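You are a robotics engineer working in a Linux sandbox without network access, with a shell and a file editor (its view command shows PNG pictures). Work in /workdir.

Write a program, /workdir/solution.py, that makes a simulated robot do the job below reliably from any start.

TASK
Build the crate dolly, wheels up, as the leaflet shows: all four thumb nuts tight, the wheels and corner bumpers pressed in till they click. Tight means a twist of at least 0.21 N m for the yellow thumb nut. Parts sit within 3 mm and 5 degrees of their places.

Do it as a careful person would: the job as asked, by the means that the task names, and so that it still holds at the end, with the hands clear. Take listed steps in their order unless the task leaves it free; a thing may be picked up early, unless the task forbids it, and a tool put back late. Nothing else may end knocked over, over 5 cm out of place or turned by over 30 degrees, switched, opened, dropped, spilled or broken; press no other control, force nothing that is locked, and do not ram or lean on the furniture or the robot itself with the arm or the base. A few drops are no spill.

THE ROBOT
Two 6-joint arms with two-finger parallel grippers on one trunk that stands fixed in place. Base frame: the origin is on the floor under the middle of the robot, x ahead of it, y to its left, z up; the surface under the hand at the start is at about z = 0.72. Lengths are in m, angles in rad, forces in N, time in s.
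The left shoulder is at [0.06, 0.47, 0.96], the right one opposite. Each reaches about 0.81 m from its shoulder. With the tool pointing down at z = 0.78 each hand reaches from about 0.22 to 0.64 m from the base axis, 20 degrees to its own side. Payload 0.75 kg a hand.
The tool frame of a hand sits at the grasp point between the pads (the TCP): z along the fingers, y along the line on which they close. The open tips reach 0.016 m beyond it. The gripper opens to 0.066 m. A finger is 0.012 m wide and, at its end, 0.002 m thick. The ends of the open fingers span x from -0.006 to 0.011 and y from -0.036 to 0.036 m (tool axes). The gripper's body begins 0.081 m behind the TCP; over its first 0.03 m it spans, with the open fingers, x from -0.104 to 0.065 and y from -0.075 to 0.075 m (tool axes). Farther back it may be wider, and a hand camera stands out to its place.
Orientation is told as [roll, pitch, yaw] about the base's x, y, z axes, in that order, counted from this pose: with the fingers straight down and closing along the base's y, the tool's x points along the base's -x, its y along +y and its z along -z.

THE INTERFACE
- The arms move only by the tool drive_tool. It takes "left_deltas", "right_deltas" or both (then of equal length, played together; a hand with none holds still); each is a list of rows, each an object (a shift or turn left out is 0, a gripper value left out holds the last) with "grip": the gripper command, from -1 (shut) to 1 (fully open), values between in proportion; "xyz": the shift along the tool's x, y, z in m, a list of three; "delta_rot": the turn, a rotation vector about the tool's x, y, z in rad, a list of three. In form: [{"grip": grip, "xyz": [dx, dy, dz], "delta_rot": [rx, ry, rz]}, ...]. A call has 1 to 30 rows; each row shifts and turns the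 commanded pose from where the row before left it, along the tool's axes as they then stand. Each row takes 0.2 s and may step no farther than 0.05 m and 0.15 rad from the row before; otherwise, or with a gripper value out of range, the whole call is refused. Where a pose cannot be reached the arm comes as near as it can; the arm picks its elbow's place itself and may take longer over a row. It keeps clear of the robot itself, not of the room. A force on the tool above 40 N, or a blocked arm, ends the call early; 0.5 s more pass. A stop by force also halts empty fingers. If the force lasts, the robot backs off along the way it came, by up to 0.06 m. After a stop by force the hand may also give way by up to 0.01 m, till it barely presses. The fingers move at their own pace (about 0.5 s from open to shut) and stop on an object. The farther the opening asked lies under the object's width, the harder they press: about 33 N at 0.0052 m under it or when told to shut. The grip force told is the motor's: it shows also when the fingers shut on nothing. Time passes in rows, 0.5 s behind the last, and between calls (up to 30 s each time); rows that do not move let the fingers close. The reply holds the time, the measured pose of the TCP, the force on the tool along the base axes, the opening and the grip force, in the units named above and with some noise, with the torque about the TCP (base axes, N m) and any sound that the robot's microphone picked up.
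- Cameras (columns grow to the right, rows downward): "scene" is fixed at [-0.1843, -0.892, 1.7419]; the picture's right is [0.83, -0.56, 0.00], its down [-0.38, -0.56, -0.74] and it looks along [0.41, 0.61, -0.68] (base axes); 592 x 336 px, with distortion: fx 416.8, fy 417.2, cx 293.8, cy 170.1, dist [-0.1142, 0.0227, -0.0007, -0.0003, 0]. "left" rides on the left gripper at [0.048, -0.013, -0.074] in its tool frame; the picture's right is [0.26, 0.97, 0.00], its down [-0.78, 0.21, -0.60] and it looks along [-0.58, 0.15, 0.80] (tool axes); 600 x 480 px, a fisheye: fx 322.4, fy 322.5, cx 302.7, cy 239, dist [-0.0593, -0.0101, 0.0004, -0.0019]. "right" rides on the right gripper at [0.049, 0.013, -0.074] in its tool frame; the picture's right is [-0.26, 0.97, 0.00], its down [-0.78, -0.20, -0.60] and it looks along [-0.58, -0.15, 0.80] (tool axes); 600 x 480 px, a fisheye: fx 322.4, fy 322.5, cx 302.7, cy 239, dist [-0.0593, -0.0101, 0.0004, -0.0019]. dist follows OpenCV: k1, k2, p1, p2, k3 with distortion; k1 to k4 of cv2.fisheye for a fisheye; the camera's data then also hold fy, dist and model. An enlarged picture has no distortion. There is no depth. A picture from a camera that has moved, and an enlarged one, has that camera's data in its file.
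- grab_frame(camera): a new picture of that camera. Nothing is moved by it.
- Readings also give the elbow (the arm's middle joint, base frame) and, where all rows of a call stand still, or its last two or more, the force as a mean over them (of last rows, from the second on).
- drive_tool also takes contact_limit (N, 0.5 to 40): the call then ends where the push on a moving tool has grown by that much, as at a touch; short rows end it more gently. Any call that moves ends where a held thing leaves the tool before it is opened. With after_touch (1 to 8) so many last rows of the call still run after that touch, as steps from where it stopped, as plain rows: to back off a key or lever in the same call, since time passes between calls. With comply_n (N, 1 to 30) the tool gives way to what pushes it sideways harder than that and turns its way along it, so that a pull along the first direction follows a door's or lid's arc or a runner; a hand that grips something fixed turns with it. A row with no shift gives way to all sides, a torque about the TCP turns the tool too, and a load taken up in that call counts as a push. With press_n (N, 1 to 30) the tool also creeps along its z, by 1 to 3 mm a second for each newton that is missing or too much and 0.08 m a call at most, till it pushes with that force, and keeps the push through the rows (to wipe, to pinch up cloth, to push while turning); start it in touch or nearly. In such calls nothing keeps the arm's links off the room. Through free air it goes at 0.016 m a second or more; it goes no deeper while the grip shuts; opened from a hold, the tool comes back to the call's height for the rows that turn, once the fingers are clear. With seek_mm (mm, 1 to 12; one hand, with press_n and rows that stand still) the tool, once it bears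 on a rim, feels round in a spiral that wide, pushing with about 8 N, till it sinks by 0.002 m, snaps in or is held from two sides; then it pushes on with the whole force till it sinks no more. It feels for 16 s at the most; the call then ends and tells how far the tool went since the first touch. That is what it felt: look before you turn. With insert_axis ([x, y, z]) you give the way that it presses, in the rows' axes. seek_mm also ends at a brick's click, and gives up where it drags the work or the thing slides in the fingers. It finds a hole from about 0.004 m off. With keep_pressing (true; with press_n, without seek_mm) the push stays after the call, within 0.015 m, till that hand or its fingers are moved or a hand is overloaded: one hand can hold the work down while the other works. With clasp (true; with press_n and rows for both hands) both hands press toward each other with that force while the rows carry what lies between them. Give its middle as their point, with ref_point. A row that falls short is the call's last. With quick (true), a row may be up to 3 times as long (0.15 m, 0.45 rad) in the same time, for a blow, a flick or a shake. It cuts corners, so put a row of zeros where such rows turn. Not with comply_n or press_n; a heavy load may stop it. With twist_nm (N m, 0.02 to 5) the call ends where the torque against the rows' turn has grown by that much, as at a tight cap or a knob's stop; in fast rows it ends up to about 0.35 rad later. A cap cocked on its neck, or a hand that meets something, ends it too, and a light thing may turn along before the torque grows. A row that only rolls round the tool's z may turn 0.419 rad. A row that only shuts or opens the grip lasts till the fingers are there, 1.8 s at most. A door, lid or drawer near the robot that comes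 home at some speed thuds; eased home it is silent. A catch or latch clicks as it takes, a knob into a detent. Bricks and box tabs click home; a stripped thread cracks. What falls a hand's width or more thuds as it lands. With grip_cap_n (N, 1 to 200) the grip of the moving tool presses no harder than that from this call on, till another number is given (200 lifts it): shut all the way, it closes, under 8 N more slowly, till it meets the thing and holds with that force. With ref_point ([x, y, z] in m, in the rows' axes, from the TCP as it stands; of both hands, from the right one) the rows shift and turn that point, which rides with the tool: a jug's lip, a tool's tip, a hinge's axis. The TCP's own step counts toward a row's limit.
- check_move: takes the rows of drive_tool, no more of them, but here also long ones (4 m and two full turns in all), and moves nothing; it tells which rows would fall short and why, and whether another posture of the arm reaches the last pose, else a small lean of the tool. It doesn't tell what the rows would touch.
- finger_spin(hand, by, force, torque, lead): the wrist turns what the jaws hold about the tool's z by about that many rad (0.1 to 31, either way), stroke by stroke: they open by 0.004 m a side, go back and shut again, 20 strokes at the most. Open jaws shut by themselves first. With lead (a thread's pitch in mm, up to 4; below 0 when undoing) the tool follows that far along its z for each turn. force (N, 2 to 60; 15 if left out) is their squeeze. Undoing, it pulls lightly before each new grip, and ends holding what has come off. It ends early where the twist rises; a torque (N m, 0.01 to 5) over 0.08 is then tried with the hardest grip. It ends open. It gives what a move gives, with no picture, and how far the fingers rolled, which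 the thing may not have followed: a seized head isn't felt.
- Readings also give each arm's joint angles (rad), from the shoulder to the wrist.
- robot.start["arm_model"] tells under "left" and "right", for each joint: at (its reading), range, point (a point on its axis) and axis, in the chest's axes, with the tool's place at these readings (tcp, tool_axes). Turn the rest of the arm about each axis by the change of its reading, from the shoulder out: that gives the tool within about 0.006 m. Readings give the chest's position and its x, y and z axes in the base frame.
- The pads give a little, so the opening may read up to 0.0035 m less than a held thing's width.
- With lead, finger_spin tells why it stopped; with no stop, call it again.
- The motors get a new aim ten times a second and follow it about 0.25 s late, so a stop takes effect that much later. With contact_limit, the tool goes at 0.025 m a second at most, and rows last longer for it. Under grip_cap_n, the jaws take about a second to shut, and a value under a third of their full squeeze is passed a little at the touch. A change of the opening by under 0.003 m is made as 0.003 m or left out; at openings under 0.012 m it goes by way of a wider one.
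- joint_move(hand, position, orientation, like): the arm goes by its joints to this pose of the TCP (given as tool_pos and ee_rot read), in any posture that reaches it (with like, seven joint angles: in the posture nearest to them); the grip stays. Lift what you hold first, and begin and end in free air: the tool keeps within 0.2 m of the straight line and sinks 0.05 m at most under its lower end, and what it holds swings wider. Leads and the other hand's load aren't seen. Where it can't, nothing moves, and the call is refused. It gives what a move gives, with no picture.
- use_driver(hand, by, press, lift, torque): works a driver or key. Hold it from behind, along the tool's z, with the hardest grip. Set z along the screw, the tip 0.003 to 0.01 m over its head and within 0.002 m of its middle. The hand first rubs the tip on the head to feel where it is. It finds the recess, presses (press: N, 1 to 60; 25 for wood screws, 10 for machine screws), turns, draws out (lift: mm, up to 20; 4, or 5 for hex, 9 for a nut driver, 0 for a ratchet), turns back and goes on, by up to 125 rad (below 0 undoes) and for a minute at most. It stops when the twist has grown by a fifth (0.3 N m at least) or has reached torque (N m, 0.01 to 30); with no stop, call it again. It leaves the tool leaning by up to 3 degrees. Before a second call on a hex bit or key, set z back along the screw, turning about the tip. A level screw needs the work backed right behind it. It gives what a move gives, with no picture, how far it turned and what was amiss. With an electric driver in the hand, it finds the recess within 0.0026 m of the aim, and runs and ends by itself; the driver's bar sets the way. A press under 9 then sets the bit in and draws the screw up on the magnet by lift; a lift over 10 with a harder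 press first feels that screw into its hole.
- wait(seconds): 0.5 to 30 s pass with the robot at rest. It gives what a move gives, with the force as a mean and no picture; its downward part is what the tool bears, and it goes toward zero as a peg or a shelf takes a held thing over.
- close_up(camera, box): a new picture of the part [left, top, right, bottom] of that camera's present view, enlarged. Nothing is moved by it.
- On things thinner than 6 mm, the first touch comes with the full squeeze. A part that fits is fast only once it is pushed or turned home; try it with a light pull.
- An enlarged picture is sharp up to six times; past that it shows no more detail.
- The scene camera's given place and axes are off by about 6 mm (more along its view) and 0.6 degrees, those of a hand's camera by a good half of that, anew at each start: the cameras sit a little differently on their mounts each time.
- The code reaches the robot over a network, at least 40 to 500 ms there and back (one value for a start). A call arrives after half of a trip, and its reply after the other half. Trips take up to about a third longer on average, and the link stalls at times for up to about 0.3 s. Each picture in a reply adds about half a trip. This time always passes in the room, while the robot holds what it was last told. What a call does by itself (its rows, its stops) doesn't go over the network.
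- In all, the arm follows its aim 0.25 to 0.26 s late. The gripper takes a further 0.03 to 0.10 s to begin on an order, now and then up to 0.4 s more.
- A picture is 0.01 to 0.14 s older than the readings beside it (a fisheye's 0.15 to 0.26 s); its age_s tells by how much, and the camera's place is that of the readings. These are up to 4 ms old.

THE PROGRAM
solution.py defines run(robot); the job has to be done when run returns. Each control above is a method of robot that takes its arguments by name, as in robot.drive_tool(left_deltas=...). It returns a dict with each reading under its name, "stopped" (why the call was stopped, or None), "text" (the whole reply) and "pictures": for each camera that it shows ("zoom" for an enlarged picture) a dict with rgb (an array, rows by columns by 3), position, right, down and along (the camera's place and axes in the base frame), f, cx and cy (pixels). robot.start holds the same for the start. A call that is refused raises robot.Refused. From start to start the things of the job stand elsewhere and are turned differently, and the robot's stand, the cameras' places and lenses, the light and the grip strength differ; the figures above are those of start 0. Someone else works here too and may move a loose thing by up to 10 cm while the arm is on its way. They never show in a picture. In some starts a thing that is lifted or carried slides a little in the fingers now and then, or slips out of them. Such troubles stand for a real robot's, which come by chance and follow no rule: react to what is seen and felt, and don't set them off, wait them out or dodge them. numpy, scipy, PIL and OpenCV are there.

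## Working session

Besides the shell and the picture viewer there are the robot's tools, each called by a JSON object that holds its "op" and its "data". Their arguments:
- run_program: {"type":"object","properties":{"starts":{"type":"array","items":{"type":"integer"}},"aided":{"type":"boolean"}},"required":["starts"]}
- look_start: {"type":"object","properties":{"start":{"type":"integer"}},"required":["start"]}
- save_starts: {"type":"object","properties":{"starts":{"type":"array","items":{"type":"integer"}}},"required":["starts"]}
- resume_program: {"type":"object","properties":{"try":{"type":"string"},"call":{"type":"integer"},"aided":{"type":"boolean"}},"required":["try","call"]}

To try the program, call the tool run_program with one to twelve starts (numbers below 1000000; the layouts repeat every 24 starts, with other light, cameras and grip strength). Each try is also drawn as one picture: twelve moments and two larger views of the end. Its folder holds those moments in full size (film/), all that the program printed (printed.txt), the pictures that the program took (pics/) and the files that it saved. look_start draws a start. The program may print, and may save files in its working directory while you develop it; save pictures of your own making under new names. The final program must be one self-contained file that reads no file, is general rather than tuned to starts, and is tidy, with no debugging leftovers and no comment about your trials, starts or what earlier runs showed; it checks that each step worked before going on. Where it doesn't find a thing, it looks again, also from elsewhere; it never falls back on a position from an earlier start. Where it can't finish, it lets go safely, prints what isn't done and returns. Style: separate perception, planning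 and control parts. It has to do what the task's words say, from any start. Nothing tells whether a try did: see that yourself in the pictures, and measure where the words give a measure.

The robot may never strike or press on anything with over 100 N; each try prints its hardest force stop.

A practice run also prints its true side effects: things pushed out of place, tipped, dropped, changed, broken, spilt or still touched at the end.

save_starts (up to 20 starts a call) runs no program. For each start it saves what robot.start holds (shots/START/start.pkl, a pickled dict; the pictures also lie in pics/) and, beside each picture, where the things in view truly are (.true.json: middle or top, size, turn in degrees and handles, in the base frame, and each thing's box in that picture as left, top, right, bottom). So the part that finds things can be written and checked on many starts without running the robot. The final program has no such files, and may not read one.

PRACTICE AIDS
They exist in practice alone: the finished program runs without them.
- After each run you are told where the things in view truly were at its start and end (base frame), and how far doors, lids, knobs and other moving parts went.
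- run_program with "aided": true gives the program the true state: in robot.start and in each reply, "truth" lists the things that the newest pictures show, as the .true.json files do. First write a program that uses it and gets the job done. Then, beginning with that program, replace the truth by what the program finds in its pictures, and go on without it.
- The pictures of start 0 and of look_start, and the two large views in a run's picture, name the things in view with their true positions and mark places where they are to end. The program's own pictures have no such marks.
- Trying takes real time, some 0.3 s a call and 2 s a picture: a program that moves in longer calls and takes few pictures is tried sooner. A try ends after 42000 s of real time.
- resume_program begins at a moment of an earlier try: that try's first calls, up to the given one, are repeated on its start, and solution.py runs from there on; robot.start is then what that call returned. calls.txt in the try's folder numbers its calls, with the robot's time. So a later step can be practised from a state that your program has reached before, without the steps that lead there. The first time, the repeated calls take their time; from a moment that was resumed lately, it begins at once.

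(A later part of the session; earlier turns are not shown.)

```bash
cd /workdir && cat src/p9_work.py
```

```text
from p6_sight import *
from p8_plan import *
# ======================================================================
# Control: the skills
# ======================================================================

class Mover:
    """Takes the hands through free air, one at a time while the other waits at its side."""

    def __init__(self, rig, world):
        self.rig, self.world = rig, world

    def parking(self, hand):
        return tool_pose(0, 0, (0.3, math.copysign(0.5, hand.chain.shoulder[1]), 0.94))

    def park(self, hand):
        if not hand.parked:
            self.go(hand, self.parking(hand))
            hand.parked = True

    def go(self, hand, goal):
        relief, hand.parked = Relief(self.world), False
        tools = route(hand, hand.tool, goal, relief)
        if not tools:
            legs = route(hand, hand.tool, self.parking(hand), relief), route(hand, self.parking(hand), goal, relief)
            if not all(legs):
                raise Trouble("there is no free way for the hand")
            tools = legs[0] + legs[1]
        hand.follow(tools, still=2)
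        note("go", hand.side, len(tools), goal[:3, 3] * 1000, "lean %.0f" % (math.acos(-goal[2, 2]) / DEG), "q", hand.q * 10, "miss", hand.miss(goal) * 1000)  #D

    def travel(self, hand, goal):
        for other in self.rig.hands.values():
            if other is not hand:
                self.park(other)
        self.go(hand, goal)

    def rise(self, hand, height):
        hand.move(within_reach(hand.chain, shifted(hand.tool, height * EZ)), step=0.008, free=False)


class Skill:
    def __init__(self, rig, world, sight, mover):
        self.rig, self.world, self.sight, self.mover = rig, world, sight, mover

    def touched_deck(self):
        """The deck lies loose: it may have slid a little, or rocked on the blocks."""
        self.rig.belief.loosen("deck", spreads(0.7, 0.1, 0.002, 0.004))

    def verify(self, view, seat, rise):
        """The pose on the deck of the seat's part, which must show there at about this height."""
        frame, support = self.sight.refit(view, seat.part, spreads(1, 2, 0.015, 0.015),
                                          self.world.deck @ shifted(seat.local, rise * EZ))
        local = inverse(self.world.deck) @ frame
        note("  verify", seat.kind, seat.name, np.array(seat.misfit(local)) * 1000)  #D
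        if support < Sight.GONE or not seat.holds(local):
            self.world.forget(seat.part)
            raise Trouble(f"the {seat.name} {seat.kind} is not on its seat")
        return local


class Carrying(Skill):
    """Picks a part up and puts it on a seat or down at a spot."""

    ENTRIES = {"brace": STUD_HEIGHT, "fork": STUD_HEIGHT - BRACE_THICKNESS, "wheel": 17 * MM, "bumper": PEG_HEIGHT,
               "nut": STUD_HEIGHT - BRACE_THICKNESS - PLATE_THICKNESS}

    def run(self, step):
        self.pick(step.hand, step.part, step.grip, SYMMETRIES[step.part.kind][step.turn] @ step.grip.tool)
        if step.seat:
            self.insert(step.hand, step.seat)
        else:
            self.put_down(step.hand, step.spot)

    def pick(self, hand, part, grip, hold):
        def goal(rise=0.0):
            return shifted(self.world.frame(part) @ hold, rise * EZ)

        def find(within):
            if not self.sight.locate(self.sight.look(hand), part, within):
                self.world.forget(part)
                raise Trouble(f"the {part.kind} is no longer there")
            if pose_costs(hand, goal()[None], grip.fingers, relief, slack=4 * MM)[0] == np.inf:
                raise Trouble(f"the {part.kind} lies otherwise than it seemed")

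        relief = Relief(self.world, [part])
        hand.grip(grip.opening)
        self.mover.travel(hand, goal(HOVER))
        find(4)
        hand.move(goal(16 * MM), step=0.01)
        find(1.5)
        hand.settle(goal(12 * MM), within=1.2 * MM, weights=(1, 1, 0.4), tries=3)
        hand.move(goal(), step=0.004)
        hand.settle(goal(), within=1 * MM, tries=2)
        note("  at grip", hand.miss(goal()) * 1000)  #D
        hand.grip(0)
        note("  gripped", hand.width * 1000, hand.squeeze)  #D
        if not -4 * MM < hand.width - grip.width < 1.5 * MM:
            self.let_go(hand, grip.opening)
            part.score *= 0.8
            raise Trouble(f"the fingers did not close on the {part.kind}")
        self.world.put(part, self.world.frame(part), hand.side)
        part.local[:3, 3] -= EY * carry(part.local, MIDDLES[part.kind] * (0, 0, 1))[1]
        hand.load, part.width = part, grip.width
        self.mover.rise(hand, 30 * MM)

    def let_go(self, hand, opening):
        hand.follow([hand.tool], still=0, free=False)
        hand.grip(opening)
        hand.load = None
        self.mover.rise(hand, 35 * MM)

    def turned_for(self, hand, carrier, local):
        """Of the poses of the load that look the same as this one, that which suits the hand best."""
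        part = hand.load
        costs = grip_costs(hand, part.kind, self.world.carrier_frame(carrier) @ local, Relief(self.world),
                           [Grip(inverse(part.local), part.width)], slack=4 * MM)[0]
        if costs.min() == np.inf:
            raise Trouble(f"the {part.kind} cannot be put there as it is held")
        return local @ SYMMETRIES[part.kind][costs.argmin()]

    def sight_load(self, hand, carrier, within):
        view = self.sight.look_at_deck(hand) if carrier == "deck" else self.sight.look(hand)
        hand.check_load()
        if not self.sight.locate_load(view, within) and not self.sight.locate_load(view, 3 * within):
            note("LOAD NOT SEEN")  #D

    def approach(self, hand, carrier, local, entry):
        """Bring the load to just above its place; gives the tool's pose for any height over that."""
        local = self.turned_for(hand, carrier, local)

        def goal(rise):
            return self.world.carrier_frame(carrier) @ shifted(local, rise * EZ) @ inverse(hand.load.local)

        self.mover.travel(hand, within_reach(hand.chain, goal(HOVER)))
        self.sight_load(hand, carrier, 3)
        if hand.chain.stretch(goal(entry)) > LONGEST + 5 * MM:
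            raise Trouble(f"the {hand.load.kind} has slid too far in the hand")
        hand.move(goal(entry + 5 * MM), step=0.008)
        return goal

    def insert(self, hand, seat):
        part, entry = hand.load, self.ENTRIES[seat.kind]
        rest = UNFASTENED[seat.kind] * (seat.kind == "nut")
        goal = self.approach(hand, "deck", seat.local, entry)
        for attempt in range(3):
            self.sight_load(hand, "deck", 0.8)
            hand.settle(goal(entry + 2.5 * MM), within=0.6 * MM, turn_within=0.008, weights=(1, 1, 0.3), tries=6,
                        point=carry(part.local, (0, 0, 0)))
            note("  lined up", hand.miss(goal(entry + 2.5 * MM), carry(part.local, (0, 0, 0))) * 1000)  #D
            clicks = self.rig.clicks
            self.lower(hand, goal, seat, entry, rest)
            self.touched_deck()
            self.sight_load(hand, "deck", 1.5)
            note("  down", np.array(seat.misfit(inverse(self.world.deck) @ self.world.frame(part))) * 1000, hand.force)  #D
            if seat.holds(inverse(self.world.deck) @ self.world.frame(part)):
                break
            hand.move(goal(entry + 6 * MM), step=0.005, free=False)
        else:
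            raise Trouble(f"the {seat.name} {seat.kind} does not go on")
        self.world.seat(part, seat, rest)
        seat.done |= self.rig.clicks > clicks
        self.let_go(hand, min(part.width + 13 * MM, FULL_WIDTH))
        self.verify(self.sight.look_at_deck(hand), seat, rest)

    def lower(self, hand, goal, seat, entry, rest):
        """Go down in stages, and feel for the hole where the load does not follow."""
        def lag(rise):
            return (inverse(self.world.deck) @ self.world.frame(hand.load))[2, 3] - seat.local[2, 3] - rise

        for rise in np.linspace(entry, rest - 3 * MM, math.ceil((entry - rest) / (8 * MM)) + 1)[1:]:
            if lag(rise) > 0:
                hand.move(goal(rise), step=0.002, free=False)
            note("  lower", rise * 1000, "lag", lag(rise) * 1000, hand.force)  #D
            if lag(max(rise, rest)) > 3.5 * MM:
                hand.seek(-self.world.deck[:3, 2])
                note("  SEEK", lag(rise) * 1000, hand.force)  #D
                if lag(max(rise, rest)) > 3.5 * MM:
                    return

    def put_down(self, hand, spot):
        part = hand.load
        goal = self.approach(hand, spot.carrier, spot.local, 5 * MM)
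        hand.settle(goal(8 * MM), within=1.2 * MM, weights=(1, 1, 0.4), tries=3)
        hand.move(goal(-2 * MM), step=0.003, free=False)
        self.world.put(part, self.world.frame(part), spot.carrier)
        part.regrips += 1
        self.let_go(hand, min(part.width + 13 * MM, FULL_WIDTH))
        if not self.sight.locate(self.sight.look(hand), part, 3):
            self.world.forget(part)


class Screwing(Skill):
    """Runs a nut down with the wrist, stroke by stroke, till the wrist's lag shows the twist."""

    PITCH, OPENING = 1.25 * MM, 42 * MM
    ROLL = 2.4
    SEATED, TIGHT = 0.027, 0.044

    def run(self, step):
        hand, seat = step.hand, step.seat
        hand.grip(self.OPENING)
        self.mover.travel(hand, within_reach(hand.chain, shifted(self.tool(hand, seat, -self.ROLL), HOVER * EZ)))
        self.measure(hand, seat)
        hand.move(shifted(self.tool(hand, seat, -self.ROLL), 16 * MM * EZ), step=0.01)
        height, stalls = self.measure(hand, seat), 0
        hand.move(self.tool(hand, seat, -self.ROLL), step=0.004)
        while stalls < 3:
            hand.settle(self.tool(hand, seat, -self.ROLL), within=0.9 * MM, tries=3)
            hand.grip(0)
            roll, tight = self.stroke(hand, seat, height)
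            hand.grip(self.OPENING)
            self.touched_deck()
            if not tight:
                self.roll(hand, seat, roll, -self.ROLL, 0.14)
            before, height = height, self.measure(hand, seat)
            if tight:
                break
            stalls += before - height < 0.3 * self.PITCH
        self.mover.rise(hand, 35 * MM)
        if not tight or height > 1.2 * MM:
            raise Trouble(f"the {seat.name} nut does not run home")
        seat.done = True

    def measure(self, hand, seat):
        """How far the nut still is above its seat."""
        local = self.verify(self.sight.look_at_deck(hand), seat, seat.misfit(seat.part.local)[1])
        seat.part.local = shifted(seat.local, max(0, seat.misfit(local)[1]) * EZ)
        return seat.misfit(local)[1]

    def tool(self, hand, seat, roll, sunk=0.0):
        """The tool round the nut, with the last joint at this angle."""
        frame = self.world.deck @ shifted(seat.part.local, -sunk * EZ)
        return frame @ spinning_pose((hand.chain.solve(frame @ spinning_pose(0))[5] - roll) / DEG)

    def roll(self, hand, seat, start, end, step, screwing=False, **options):
        rolls = np.linspace(start, end, math.ceil(abs(end - start) / step) + 1)[1:]
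        sinks = screwing * ((rolls + self.ROLL) / (2 * math.pi) * self.PITCH + 0.5 * MM)
        hand.follow([self.tool(hand, seat, roll, sunk) for roll, sunk in zip(rolls, sinks)], free=False, **options)

    def stroke(self, hand, seat, height):
        """Turn on, in ever shorter steps towards the end; gives the joint's angle and whether the nut is tight."""
        roll, lag, since_seated = -self.ROLL, 0.0, 0.0
        free = (height - 0.7 * MM) / self.PITCH * 2 * math.pi
        while roll < self.ROLL or (since_seated and roll < self.ROLL + 0.45):
            step = 0.1 if since_seated else min(max(free - self.ROLL - roll, 0.3), self.ROLL - roll + 1e-6)
            self.roll(hand, seat, roll, roll + step, 0.14, screwing=True)
            roll, lag = roll + step, hand.chain.solve(hand.command)[5] - hand.q[5]
            since_seated += step * (lag > self.SEATED) if not since_seated else step
            note("  turn %.2f lag %.0f Mz %.2f" % (roll, lag * 1000, hand.torque[2]), hand.force, hand.width * 1000)  #D
            if lag > self.TIGHT:
                return roll, True
            if lag < self.SEATED - 0.006:
                since_seated = 0.0
        return roll, False


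class Pressing(Skill):
    """Presses a wheel or a bumper home with the fingertips till it clicks."""

    FORCES = (10, 17, 23, 28, 32, 36)
    MOST = 33

    def run(self, step):
        hand, seat = step.hand, step.seat

        def goal(rise):
            return self.world.deck @ pose(seat.local[:3, 3] + rise * EZ) @ step.tool

        hand.grip(PRESS_OPENINGS[seat.kind])
        self.mover.travel(hand, within_reach(hand.chain, goal(20 * MM)))
        self.verify(self.sight.look_at_deck(hand), seat, 0.0)
        hand.settle(goal(5 * MM), within=1 * MM, weights=(1, 1, 0.4), tries=4)
        hand.move(goal(0), step=0.003, free=False)
        clicks = self.rig.clicks
        for force in self.FORCES:
            hand.push(goal(0), -force * self.world.deck[:3, 2], (TIP_MIDDLE, 0, TIP))
            note("  press", force, hand.force, hand.torque, "miss", hand.miss(goal(0), (TIP_MIDDLE, 0, TIP)) * 1000, self.rig.clicks - clicks)  #D
            if self.rig.clicks > clicks or hand.force[2] > self.MOST:
                break
        seat.done = self.rig.clicks > clicks
        hand.move(goal(0), step=0.01, free=False)
        self.touched_deck()
        self.mover.rise(hand, 25 * MM)
        if not seat.done:
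            raise Trouble(f"the {seat.name} {seat.kind} has not clicked")


class Shifting(Skill):
    """Moves the deck with both hands by its near pegs, with that edge raised over the blocks."""

    TILT, PEG_WIDTH, OPENING = 0.11, 11.4 * MM, 30 * MM

    def run(self, step):
        world, hands = self.world, list(self.rig.hands.values())
        for hand in hands:
            self.mover.park(hand)
        for hand in hands:
            self.reach(hand)
        self.rig.grip(hands, 0)
        note("  pegs", [hand.width * 1000 for hand in hands])  #D
        holds = {hand: inverse(world.deck) @ hand.tool for hand in hands}
        start = self.station(holds)
        try:
            if any(abs(hand.width - self.PEG_WIDTH) > 3 * MM for hand in hands):
                raise Trouble("the fingers did not close on the pegs")
            self.lead(holds, lifted_deck(start, self.TILT), 0.004)
            self.lead(holds, lifted_deck(step.station, self.TILT), 0.006)
            self.lead(holds, lifted_deck(2 * np.array(step.station) - self.station(holds), self.TILT), 0.002)
        finally:
            self.set_down(holds)

    def reach(self, hand):
        def goal(rise):
            return self.world.deck @ tool_pose(0, 8, (-PEG_X, math.copysign(PEG_Y, hand.chain.shoulder[1]), 2 * MM + rise))

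        hand.grip(self.OPENING)
        self.mover.go(hand, within_reach(hand.chain, goal(HOVER)))
        self.sight.look_at_deck(hand)
        hand.move(goal(16 * MM), step=0.008)
        self.sight.look_at_deck(hand)
        hand.settle(goal(14 * MM), within=1.2 * MM, tries=3)
        hand.move(goal(0), step=0.004)
        hand.settle(goal(0), within=1 * MM, tries=2)

    def station(self, holds):
        """Where the deck is on the mat, by the hands that hold it."""
        return np.mean([(inverse(self.world.mat) @ hand.tool @ inverse(hold))[:2, 3] for hand, hold in holds.items()], axis=0)

    def lead(self, holds, local, step):
        frames = line(self.world.deck, self.world.mat @ local, step, 0.012)
        self.rig.belief.frames["deck"] = frames[-1]
        self.rig.drive({hand: hand.aims([frame @ hold for frame in frames]) for hand, hold in holds.items()})
        note("  lead", self.station(holds) * 1000, [(hand.miss(frames[-1] @ hold) * 1000, hand.force) for hand, hold in holds.items()])  #D

    def set_down(self, holds):
        station = self.station(holds)
        resting = resting_deck(station)
        self.lead(holds, twisted(resting, np.r_[0, 0, -1 * MM, 0, 0, 0]), 0.004)
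        self.rig.grip(holds, self.OPENING)
        self.rig.belief.place("deck", self.world.mat @ resting, spreads(3, 1, 0.012, 0.01))
        for hand in holds:
            self.mover.rise(hand, 50 * MM)
        for hand in holds:
            self.sight.look_at_deck(hand)
        note("  deck at", twist_between(resting, inverse(self.world.mat) @ self.world.deck) * 1000, "from", station * 1000)  #D
```

```bash
cd /workdir && cat src/p8_plan.py src/p10_job.py
```

```text
from p7_room import *
from p5_hand import *
from collections import Counter, namedtuple
# ======================================================================
# Planning: poses and ways for the hands
# ======================================================================

HOVER = 45 * MM
LONGEST = 0.597


def strain(chain, tools, slack=0.0):
    """How awkward each pose is for the arm; endless where the arm cannot take it."""
    q, stretch = chain.solve(tools), chain.stretch(tools)
    lean = np.arccos(np.clip(-tools[..., 2, 2], -1, 1))
    cost = ((lean / (30 * DEG)) ** 2 + 0.5 * q[..., 3] ** 2 + 1.5 * ramp(stretch, 0.575, LONGEST)
            + ramp(stretch, 0.26, 0.18) + ramp(np.abs(q[..., 5]), 2.2, 2.9)
            + ramp(q[..., 4], 0.6, 0.3) + ramp(q[..., 4], 1.9, 2.1))
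    possible = (chain.allows(q, 0.06 - 12 * slack) & (np.abs(q[..., 3]) < 1.7 + 25 * slack) & (lean < 66 * DEG + 25 * slack)
                & (np.maximum(stretch, np.linalg.norm(chain.wrist(tools) + HOVER * EZ, axis=-1) - 3 * MM) < LONGEST + slack))
    return np.where(possible, cost, np.inf)


def pose_costs(hand, tools, fingers, relief, slack=0.0):
    """The cost of coming straight down to each of these poses; the slack eases the limits once the hand is on its way."""
    costs = np.where(np.abs(tools[..., 2, 1]) < 0.25 + 20 * slack, strain(hand.chain, tools, slack), np.inf)
    left = np.isfinite(costs)
    gaps = relief.gaps(tools[left], BODY_POINTS[hand.side], Relief.WIDE)
    costs[left] += np.where(gaps < 9 * MM - 1.5 * slack, np.inf, 2 * ramp(gaps, 22 * MM, 9 * MM))
    left = np.isfinite(costs)
    costs[left] += relief.crowding(tools[left], fingers, 0.5 * MM - slack)
    return costs


def grip_costs(hand, kind, frame, relief, grips=None, slack=0.0):
    """For a part at this pose: the cost of each grip (rows) in each symmetric turn of the part (columns)."""
    grips = grips or GRIPS[kind]
    tools = frame @ SYMMETRIES[kind] @ np.array([grip.tool for grip in grips])[:, None]
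    costs = np.empty(tools.shape[:2])
    for width in {grip.width for grip in grips}:
        rows = [k for k, grip in enumerate(grips) if grip.width == width]
        costs[rows] = pose_costs(hand, tools[rows], grips[rows[0]].fingers, relief, slack)
    return costs + [[grip.cost] for grip in grips]


def within_reach(chain, tool):
    """The pose, drawn towards the shoulder if it is too far out."""
    return shifted(tool, -unit(chain.wrist(tool)) * max(0, chain.stretch(tool) - LONGEST - 3 * MM))


def route(hand, start, goal, relief, margin=14 * MM):
    """Poses that take the hand and its load from start to goal, no higher than they must be; or None."""
    chain = hand.chain
    first, last = chain.solve(start), chain.solve(goal)
    count = math.ceil(max(np.abs(last - first).max() / 0.11, np.linalg.norm(goal[:3, 3] - start[:3, 3]) / 0.03, 1))
    shares = np.linspace(0, 1, count + 1)
    points = [finger_points(hand.width), BODY_POINTS[hand.side]]
    if hand.load:
        points.append(carry(hand.load.local, PART_POINTS[hand.load.kind]))
    points = np.vstack(points)
    for bow in (0, 0.06, 0.12, -0.06):
        tools = np.array([chain.forward(first + share * (last - first)) for share in shares])
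        tools[:, :3, 3] = np.linspace(start[:3, 3], goal[:3, 3], count + 1)
        tools[:, 0, 3] -= bow * np.sin(math.pi * shares)
        lacks = np.maximum(margin - relief.gaps(tools, points, Relief.WIDE), 0)
        rises = [lacks[max(0, k - 2):k + 3].max() for k in range(count + 1)]
        tools = [within_reach(chain, shifted(tool, rise * EZ)) for tool, rise in zip(tools, rises)]
        tools = [*line(start, tools[0], 0.02)[:-1], *tools, *line(tools[-1], goal, 0.015)]
        q = chain.solve(np.array(tools))
        if max(rises) < 0.16 and chain.allows(q, -0.05).all() and np.abs(np.diff(q, axis=0)).max() < 0.5:
            return tools


def viewpoint(hand, point, distance=0.24, swing=0.0):
    """A pose from which the hand's camera has the point in plain view; or None."""
    away = point - hand.chain.shoulder
    for pitch in range(0, 41, 10):
        tool = tool_pose((0.5 * math.atan2(away[1], away[0]) + swing) / DEG, pitch)
        tool[:3, 3] = point - tool[:3, :3] @ (distance * about_y(-20 * DEG)[:, 2] + hand.mount[:3, 3])
        if hand.chain.stretch(tool) < 0.59 and hand.chain.allows(hand.chain.solve(tool), 0.1):
            return tool


# ======================================================================
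# Planning: where the deck stands while the hands work on it
# ======================================================================

BLOCK_EDGE = BLOCK_X + BLOCK_HALF[0]
HOME = tuple(DECK_HOME[:2, 3])
NEAR_STATION = 12 * MM
STATIONS = [(x * MM, y * MM) for x in (40, 18, -50, -72, -94, -135) for y in range(-55, 56, 11)]


def lifted_deck(station, tilt):
    """On the mat: the deck's pose with its near edge raised."""
    return pose((station[0] + DECK_HALF[0], station[1], 0), about_y(tilt)) @ pose((-DECK_HALF[0], 0, DECK_THICKNESS))


def resting_deck(station):
    """On the mat: the deck lies flat, or with its near part on the braces' blocks, or wholly on them."""
    if station[0] < BLOCK_EDGE:
        return pose((*station, BLOCK_HEIGHT + SLAB))
    rise = (BLOCK_HEIGHT + SLAB - DECK_THICKNESS) * (station[0] - DECK_HALF[0] < BLOCK_EDGE)
    return lifted_deck(station, rise / (station[0] + DECK_HALF[0] - BLOCK_EDGE))


def swept(points, start, end, margin, extent=(-DECK_HALF, DECK_HALF)):
    """Whether the deck comes near any of these points of the mat on its way between two stations."""
    offsets = points[:, None, :2] - np.linspace(start, end, 12)
    return ((offsets > extent[0] - margin) & (offsets < extent[1] + margin)).all(-1).any()


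def unease(hands, seat, mat, station):
    """How hard the work on a seat is with the deck at this station."""
    if seat.is_handle:
        return 0.0 if distance(station, HOME) < NEAR_STATION else np.inf
    deck = mat @ resting_deck(station)
    tools = deck @ seat.local @ PLAIN_GRIPS[seat.kind]
    cost = min(strain(hand.chain, tools).min() + 1.5 * (seat.local[1, 3] * hand.chain.shoulder[1] < 0)
               for hand in hands.values())
    if seat.kind == "nut":
        tools = deck @ seat.local @ SPINNING_POSES
        cost = 0.5 * min(cost, 1.5) + min(strain(hand.chain, tools).min() for hand in hands.values())
    overhang = BLOCK_EDGE - station[0] - seat.local[0, 3]
    if seat.kind == "wheel":
        return 0.7 * cost + 0.3 * (overhang > 0.01) if overhang < 0.055 else np.inf
    return cost + 0.4 * (overhang > 0.055)


# ======================================================================
# Planning: the next step of the job
# ======================================================================

Carry = namedtuple("Carry", "cost hand part grip turn seat spot")
Fasten = namedtuple("Fasten", "cost hand seat tool")
Shift = namedtuple("Shift", "station")
Spot = namedtuple("Spot", "carrier local")

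NUT_AXIS = 3 * MM
PRESS_OPENINGS = {"wheel": 22 * MM, "bumper": 0.0}


def spinning_pose(yaw):
    """From the nut's underside: the tool upright round it."""
    tool = tool_pose(yaw, 0, (0, 0, 3 * MM))
    return shifted(tool, (TIP_MIDDLE - NUT_AXIS) * tool[:3, 0])


def pressing_poses(kind):
    """From the part's origin, in the deck's axes: the fingertips' lowest corners on its top."""
    top = BUMPER_HEIGHT if kind == "bumper" else math.sqrt(WHEEL_RADIUS ** 2 - (PRESS_OPENINGS[kind] / 2) ** 2)
    yaws = range(0, 360, 10) if kind == "bumper" else [base + yaw for base in (0, 180) for yaw in range(-30, 31, 10)]
    tools = [(tool_pose(yaw, pitch, (0, 0, top)), pitch) for yaw in yaws for pitch in range(-24, 49, 6)]
    return np.array([shifted(tool, -4.9 * MM * np.sign(pitch) * tool[:3, 0]) for tool, pitch in tools])


def make_spots(kind):
    """Places where a part may be put down for a while."""
    if kind == "wheel":
        return ([Spot("mat", pose((*middle, WHEEL_RADIUS), about_z(math.pi / 2) @ Z_TO_X)) for middle in CHOCKS]
                + [Spot("deck", pose((-14 * MM, y * MM, WHEEL_RADIUS), Z_TO_X)) for y in (-60, -20, 20, 60)])
    if kind == "brace":
        return ([Spot("deck", pose(millimetres((-12, y, 4)))) for y in (-90, -65, -40, 0, 40, 65, 90)]
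                + [Spot("mat", pose(millimetres((0, y, 0)), about_z(math.pi / 2))) for y in (-385, -245, 245, 385)])
    yaws = np.arange(8) * 45 * DEG if kind == "fork" else [0]
    spots = [Spot("mat", pose(millimetres((x, y, 0)), about_z(yaw)))
             for x in range(-140, 141, 40) for y in range(-385, 386, 55) for yaw in yaws]
    if kind == "fork":
        return spots + [Spot("deck", pose(millimetres((-14, y, 4)), about_z(yaw)))
                        for y in (-100, -50, 0, 50, 100) for yaw in (0, math.pi)]
    return spots + [Spot("deck", pose(millimetres((-109, y, 0)))) for y in (-75, -25, 25, 75)]


SPOTS = {kind: make_spots(kind) for kind in KINDS}
SPINNING_POSES = np.array([spinning_pose(yaw) for yaw in range(0, 360, 30)])
PRESSING_POSES = {kind: pressing_poses(kind) for kind in PRESS_OPENINGS}


def cheapest(steps):
    return min((step for step in steps if step and step.cost < np.inf), key=lambda step: step.cost, default=None)


class Planner:
    """Chooses each step anew from the state of the world; what has failed before costs more."""

    EXTRA_CARRY, EASY = 3.5, 1.8

    def __init__(self, hands, world):
        self.hands, self.world = hands, world
        self.failures = Counter()
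        self.target = None

    def blame(self, step):
        if isinstance(step, Carry):
            row = GRIPS[step.part.kind].index(step.grip)
            self.failures.update([(step.part, row), (step.part, row, step.turn), (step.seat, row)])
        elif isinstance(step, Fasten):
            self.failures[step.seat, step.hand] += 1
        else:
            self.failures[step.station,] += 1

    @property
    def station(self):
        return tuple((inverse(self.world.mat) @ self.world.deck)[:2, 3])

    def pick_costs(self, hand, part, relief):
        costs = grip_costs(hand, part.kind, self.world.frame(part), relief)
        for key, count in self.failures.items():
            if key[0] is part:
                costs[key[1:]] += count
        return costs

    def seat_costs(self, hand, seat, relief):
        costs = grip_costs(hand, seat.kind, self.world.deck @ seat.local, relief).min(1)
        return costs + [self.failures[seat, row] for row in range(len(costs))] + (seat.local[0, 3] < 0) * (3 if seat.kind == "wheel" else 1)

    def carry(self, hand, part, picks, puts, seat=None, spot=None):
        totals = picks.min(1) + puts
        best = totals.argmin()
        return Carry(totals[best] + 2 * ramp(part.score, 0.7, 0.4), hand, part, GRIPS[part.kind][best],
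                     picks[best].argmin(), seat, spot)

    def free_spots(self, kind, relief, way):
        """The spots with room for such a part, off this way of the deck."""
        def on_mat(points):
            return (np.abs(points[:, :2]) < MAT_HALF - 4 * MM).all() and not swept(points, *way, 25 * MM)

        spots = [spot for spot in SPOTS[kind] if spot.carrier == "deck" or on_mat(carry(spot.local, PART_POINTS[kind]))]
        frames = np.array([self.world.carrier_frame(spot.carrier) @ spot.local for spot in spots]).reshape(-1, 4, 4)
        costs = relief.crowding(frames, PART_POINTS[kind], (-3 if kind == "wheel" else -0.7) * MM)
        return [(spot, frame, cost) for spot, frame, cost in zip(spots, frames, costs) if cost < np.inf]

    def put_down(self, part, relief, onward, way):
        """The best carry to a free spot, counting what comes after."""
        spots, steps, known = self.free_spots(part.kind, relief, way), [], {}
        for hand in self.hands.values():
            picks = self.pick_costs(hand, part, relief)
            if picks.min() == np.inf:
                continue
            for k in self.promising(hand, spots, 48 if part.kind == "fork" else 12):
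                spot, frame, crowding = spots[k]
                if k not in known:
                    known[k] = {h: grip_costs(h, part.kind, frame, relief).min(1) for h in self.hands.values()}
                steps.append(self.carry(hand, part, picks, known[k][hand] + crowding + onward(known[k]), spot=spot))
        return cheapest(steps)

    def promising(self, hand, spots, count):
        """Of many spots, some in easy reach of this hand and some between the hands."""
        places = np.array([frame[:2, 3] for _, frame, _ in spots]).reshape(-1, 2)
        crowding = 0.1 * np.array([cost for _, _, cost in spots])
        reaches = {h: np.linalg.norm(places - h.chain.shoulder[:2], axis=1) for h in self.hands.values()}
        return {*np.argsort(np.abs(reaches[hand] - 0.42) + crowding)[:count],
                *np.argsort(np.max(list(reaches.values()), axis=0) + crowding)[:count // 2]}

    def spot_for_load(self, hand):
        """The nearest spot at which the hand can put down what it holds, as it holds it; or None."""
        relief, part = Relief(self.world), hand.load
        grips = [Grip(inverse(part.local), hand.width)]
        steps = [Carry(grip_costs(hand, part.kind, frame, relief, grips).min() + crowding
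                       + 5 * distance(frame[:3, 3], hand.tool[:3, 3]), hand, part, grips[0], 0, None, spot)
                 for spot, frame, crowding in self.free_spots(part.kind, relief, (self.station,) * 2)]
        return cheapest(steps)

    def put_away(self, part, way):
        def onward(costs):
            return 0.5 * min(cost.min() for cost in costs.values()) if part.kind != "brace" else 0

        return self.put_down(part, Relief(self.world, [part]), onward, way)

    def robbery(self, part, seat):
        """The cost of taking a part across the deck from a side that needs it."""
        side = np.sign(part.local[1, 3])
        needed = sum(other.kind == part.kind and not other.part and other.local[1, 3] * side > 0
                     for other in self.world.seats)
        spare = sum(other.local[1, 3] * side > 0 for other in self.world.loose(part.kind)) - needed
        return 1.5 * self.EXTRA_CARRY * (part.carrier == "mat" and seat.local[1, 3] * side < 0 and spare < 1)

    def bring(self, seats):
        """The best carry towards one of these seats: straight there, or by way of a new grip."""
        options = []
        for part in self.world.loose(seats[0].kind):
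            relief = Relief(self.world, [part])
            puts = {hand: {seat: self.seat_costs(hand, seat, relief) for seat in seats} for hand in self.hands.values()}
            steps = []
            for hand in self.hands.values():
                picks = self.pick_costs(hand, part, relief)
                steps += [self.carry(hand, part, picks, costs + self.robbery(part, seat), seat)
                          for seat, costs in puts[hand].items()]
            onward = {hand: np.min([costs + self.robbery(part, seat) for seat, costs in puts[hand].items()], axis=0)
                      for hand in puts}
            options.append((part, relief, onward, cheapest(steps)))
        direct = cheapest(option[3] for option in options)
        if direct and direct.cost < 2 * self.EXTRA_CARRY:
            return direct
        return cheapest([direct] + [self.put_down(
            part, relief, lambda costs: self.EXTRA_CARRY + min((costs[h] + puts[h]).min() for h in puts),
            (self.station,) * 2) for part, relief, puts, _ in options if not part.regrips > 2])

    def fasten(self, seat):
        relief, steps = Relief(self.world, [seat.part]), []
        frame = self.world.deck @ pose(seat.local[:3, 3])
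        for hand in self.hands.values():
            if seat.kind == "nut":
                tools = SPINNING_POSES
                costs = strain(hand.chain, frame @ tools)
            else:
                tools = PRESSING_POSES[seat.kind]
                costs = pose_costs(hand, frame @ tools, finger_points(PRESS_OPENINGS[seat.kind]), relief)
                for k in np.flatnonzero(np.isfinite(costs)):
                    costs[k] += (hand.chain.jacobian(hand.chain.solve(frame @ tools[k]))[2, 3] / 0.015) ** 2
            steps.append(Fasten(costs.min() + self.failures[seat, hand], hand, seat, tools[costs.argmin()]))
        return cheapest(steps)

    def work(self, seats):
        """The best step on these seats with the deck where it is."""
        empty = [seat for seat in seats if not seat.part]
        return cheapest(self.fasten(seat) for seat in seats if seat.part) or (self.bring(empty) if empty else None)

    def in_the_way(self, station):
        points = {part: carry(part.local, PART_POINTS[part.kind]) for part in self.world.loose()}
        riding = np.vstack([-DECK_HALF, DECK_HALF, *(points[part][:, :2] for part in points if part.carrier == "deck")])
        return [part for part in points if part.carrier == "mat"
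                and swept(points[part], self.station, station, 14 * MM, (riding.min(0), riding.max(0)))]

    def worth(self, station, stages):
        """How much of the job can be done in its order at this station, less what it takes to get there."""
        worth = -2.0 * len(self.in_the_way(station)) - 6 * np.abs(np.subtract(station, HOME)).sum()
        for seats in stages:
            costs = np.array([unease(self.hands, seat, self.world.mat, station) for seat in seats])
            worth += np.maximum(3 - costs, 0).sum()
            if costs.max() > self.EASY:
                break
        return worth

    def shift(self, station):
        """The next step that takes the deck to this station."""
        self.target = station
        parts = self.in_the_way(station)
        if not parts:
            return Shift(station)
        return cheapest(self.put_away(part, (self.station, station)) for part in parts)

    def next_step(self, stages):
        """The next step towards the open seats, given stage by stage; or None if there is none."""
        if self.target and distance(self.target, self.station) > NEAR_STATION:
            step = self.shift(self.target)
            if step:
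                return step
        self.target = None
        costs = {seat: unease(self.hands, seat, self.world.mat, self.station) for seat in stages[0]}
        step = self.work([seat for seat in stages[0] if costs[seat] < self.EASY])
        if step:
            return step
        stations = [station for station in STATIONS if self.failures[station,] < 2
                    and distance(station, self.station) > NEAR_STATION
                    and any(unease(self.hands, seat, self.world.mat, station) < min(self.EASY - 0.2, cost - 0.4)
                            for seat, cost in costs.items())]
        for station in sorted(stations, key=lambda station: -self.worth(station, stages))[:4]:
            step = self.shift(station)
            if step:
                return step
        self.target = None
        return self.work([seat for seat in stages[0] if costs[seat] < np.inf])
from p9_work import *
from devlog import checkpoint  #D
# ======================================================================
# The job
# ======================================================================

class Scout(Skill):
    """Looks over the table from above."""

    PLACES = [(0.02, 0.12), (None, 0.10), (None, 0.30), (None, 0.50), (0.04, 0.50), (0.02, 0.30), (0.17, 0.30), (0.18, 0.50)]

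    def points(self, side):
        """Points to look at on one side: over the mat, beside it, and along the table's front."""
        x, y = self.world.mat[:2, 3]
        sign = 1 if side == "left" else -1
        return [np.array([TABLE_LOW[0] + 0.1 if ahead is None else x + ahead, y + sign * aside, MAT_TOP])
                for ahead, aside in self.PLACES]

    def view(self, point, kinds=KINDS[1:], thorough=False, away=0.24, swing=0.0):
        for hand in sorted(self.rig.hands.values(), key=lambda hand: -hand.chain.shoulder[1] * (point[1] - self.world.mat[1, 3])):
            tool = viewpoint(hand, point, away, swing)
            if tool is not None:
                hand.grip(FULL_WIDTH) if hand.width < FULL_WIDTH - 3 * MM else None
                self.mover.travel(hand, tool)
                view = self.sight.look(hand)
                self.sight.scan(view, kinds, thorough)
                return view

    def survey(self):
        for side in ("right", "left"):
            for point in self.points(side):
                self.view(point)

    def search(self, kind, attempt):
        """Look for missing parts, first where one was seen last, and each time from another side."""
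        points = self.points("left") + self.points("right") + [self.world.deck[:3, 3] + (x, y, 0) for x in (-0.06, 0.06) for y in (-0.1, 0.1)]
        last = self.world.last_seen.get(kind)
        if last is not None:
            last = np.r_[last[:2], MAT_TOP]
            points = [last] + sorted(points, key=lambda point: distance(point, last))
        missing = self.world.missing(kind)
        for point in points:
            self.view(point, [kind], True, (0.22, 0.19, 0.26)[attempt % 3], (0.0, 0.9, -0.9)[attempt % 3])
            if self.world.missing(kind) < missing:
                return True
        return False

    def find_deck(self):
        views = [View(self.rig.robot.grab_frame(camera="scene")["pictures"]["scene"])]
        for side, hand in self.rig.hands.items():
            self.mover.travel(hand, viewpoint(hand, self.points(side)[0], 0.32))
            views.append(self.sight.take(hand))
        deck = find_deck(views)[1]
        station = (inverse(self.world.mat) @ deck)[:2, 3]
        resting = self.world.mat @ resting_deck(station)
        yaw = turn_vector(deck @ inverse(resting))[2]
        self.rig.belief.place("deck", twisted(resting, np.r_[0, 0, 0, 0, 0, yaw]), spreads(12, 1.5, 0.015, 0.04))
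        self.world.deck_found = True
        self.sight.look_at_deck(hand)


class Job:
    MOST_TROUBLES = 40

    def __init__(self, robot):
        self.rig = Rig(robot)
        self.world = World(self.rig.belief)
        self.sight = Sight(self.rig, self.world)
        self.mover = Mover(self.rig, self.world)
        self.planner = Planner(self.rig.hands, self.world)
        self.scout, self.carrying, self.screwing, self.pressing, self.shifting = (
            skill(self.rig, self.world, self.sight, self.mover) for skill in (Scout, Carrying, Screwing, Pressing, Shifting))
        self.searches = Counter()
        self.troubles = 0

    def begin(self):
        self.sight.place_deck_and_mat(self.rig.robot.start["pictures"])
        self.scout.survey()

    def build(self):
        while self.world.stages() and self.troubles < self.MOST_TROUBLES:
            checkpoint(self)  #D
            step = None
            try:
                if self.tidy_up() or self.find_missing():
                    continue
                step = self.planner.next_step(self.world.stages())
                note("STEP", describe(step))  #D
                if not step:
                    return
                self.skill_for(step).run(step)
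            except Trouble as trouble:
                note("TROUBLE", trouble)  #D
                self.troubles += 1
                if step:
                    self.planner.blame(step)

    def skill_for(self, step):
        if isinstance(step, Fasten):
            return self.screwing if step.seat.kind == "nut" else self.pressing
        return self.carrying if isinstance(step, Carry) else self.shifting

    def tidy_up(self):
        """Deal with what a failed step has left: a lost load, a lost deck, a load that is still held."""
        for hand in self.rig.hands.values():
            if hand.load and not hand.holds_load():
                self.world.forget(hand.load)
                hand.load = None
                return True
        if not self.world.deck_found:
            self.scout.find_deck()
            return True
        for hand in self.rig.hands.values():
            if hand.load:
                step = self.planner.spot_for_load(hand)
                if not step:
                    raise Trouble(f"there is no room to put the {hand.load.kind} down")
                self.carrying.put_down(hand, step.spot)
                return True
        return False

    def find_missing(self):
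        """Look for parts that are not accounted for; for those of later steps only once."""
        needed = self.world.stages()[0][0].kind
        for kind in KINDS:
            if self.world.missing(kind) > 0 and self.searches[kind] < (4 if kind == needed else 1):
                note("SEARCH", kind, self.searches[kind])  #D
                self.searches[kind] += 1
                if self.scout.search(kind, self.searches[kind] - 1):
                    self.searches[kind] = 0
                return True
        return False

    def finish(self):
        for hand in self.rig.hands.values():
            self.mover.park(hand)
        undone = [f"{seat.name} {seat.kind}" for seat in self.world.seats if not seat.done]
        print("Not done: " + ", ".join(undone) if undone else "The dolly is built.")


def describe(step):  #D
    if isinstance(step, Carry):  #D
        return "carry %s %s %s grip %d cost %.1f to %s" % (step.hand.side, step.part.kind, step.part.local[:3, 3] * 1000, GRIPS[step.part.kind].index(step.grip), step.cost, step.seat.name if step.seat else (step.spot.carrier, step.spot.local[:3, 3] * 1000))  #D
    return "fasten %s %s %s cost %.1f" % (step.hand.side, step.seat.kind, step.seat.name, step.cost) if isinstance(step, Fasten) else str(step)  #D


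def run(robot):
    cv2.setNumThreads(1)
    job = Job(robot)
    job.begin()
    job.build()
    job.finish()
```

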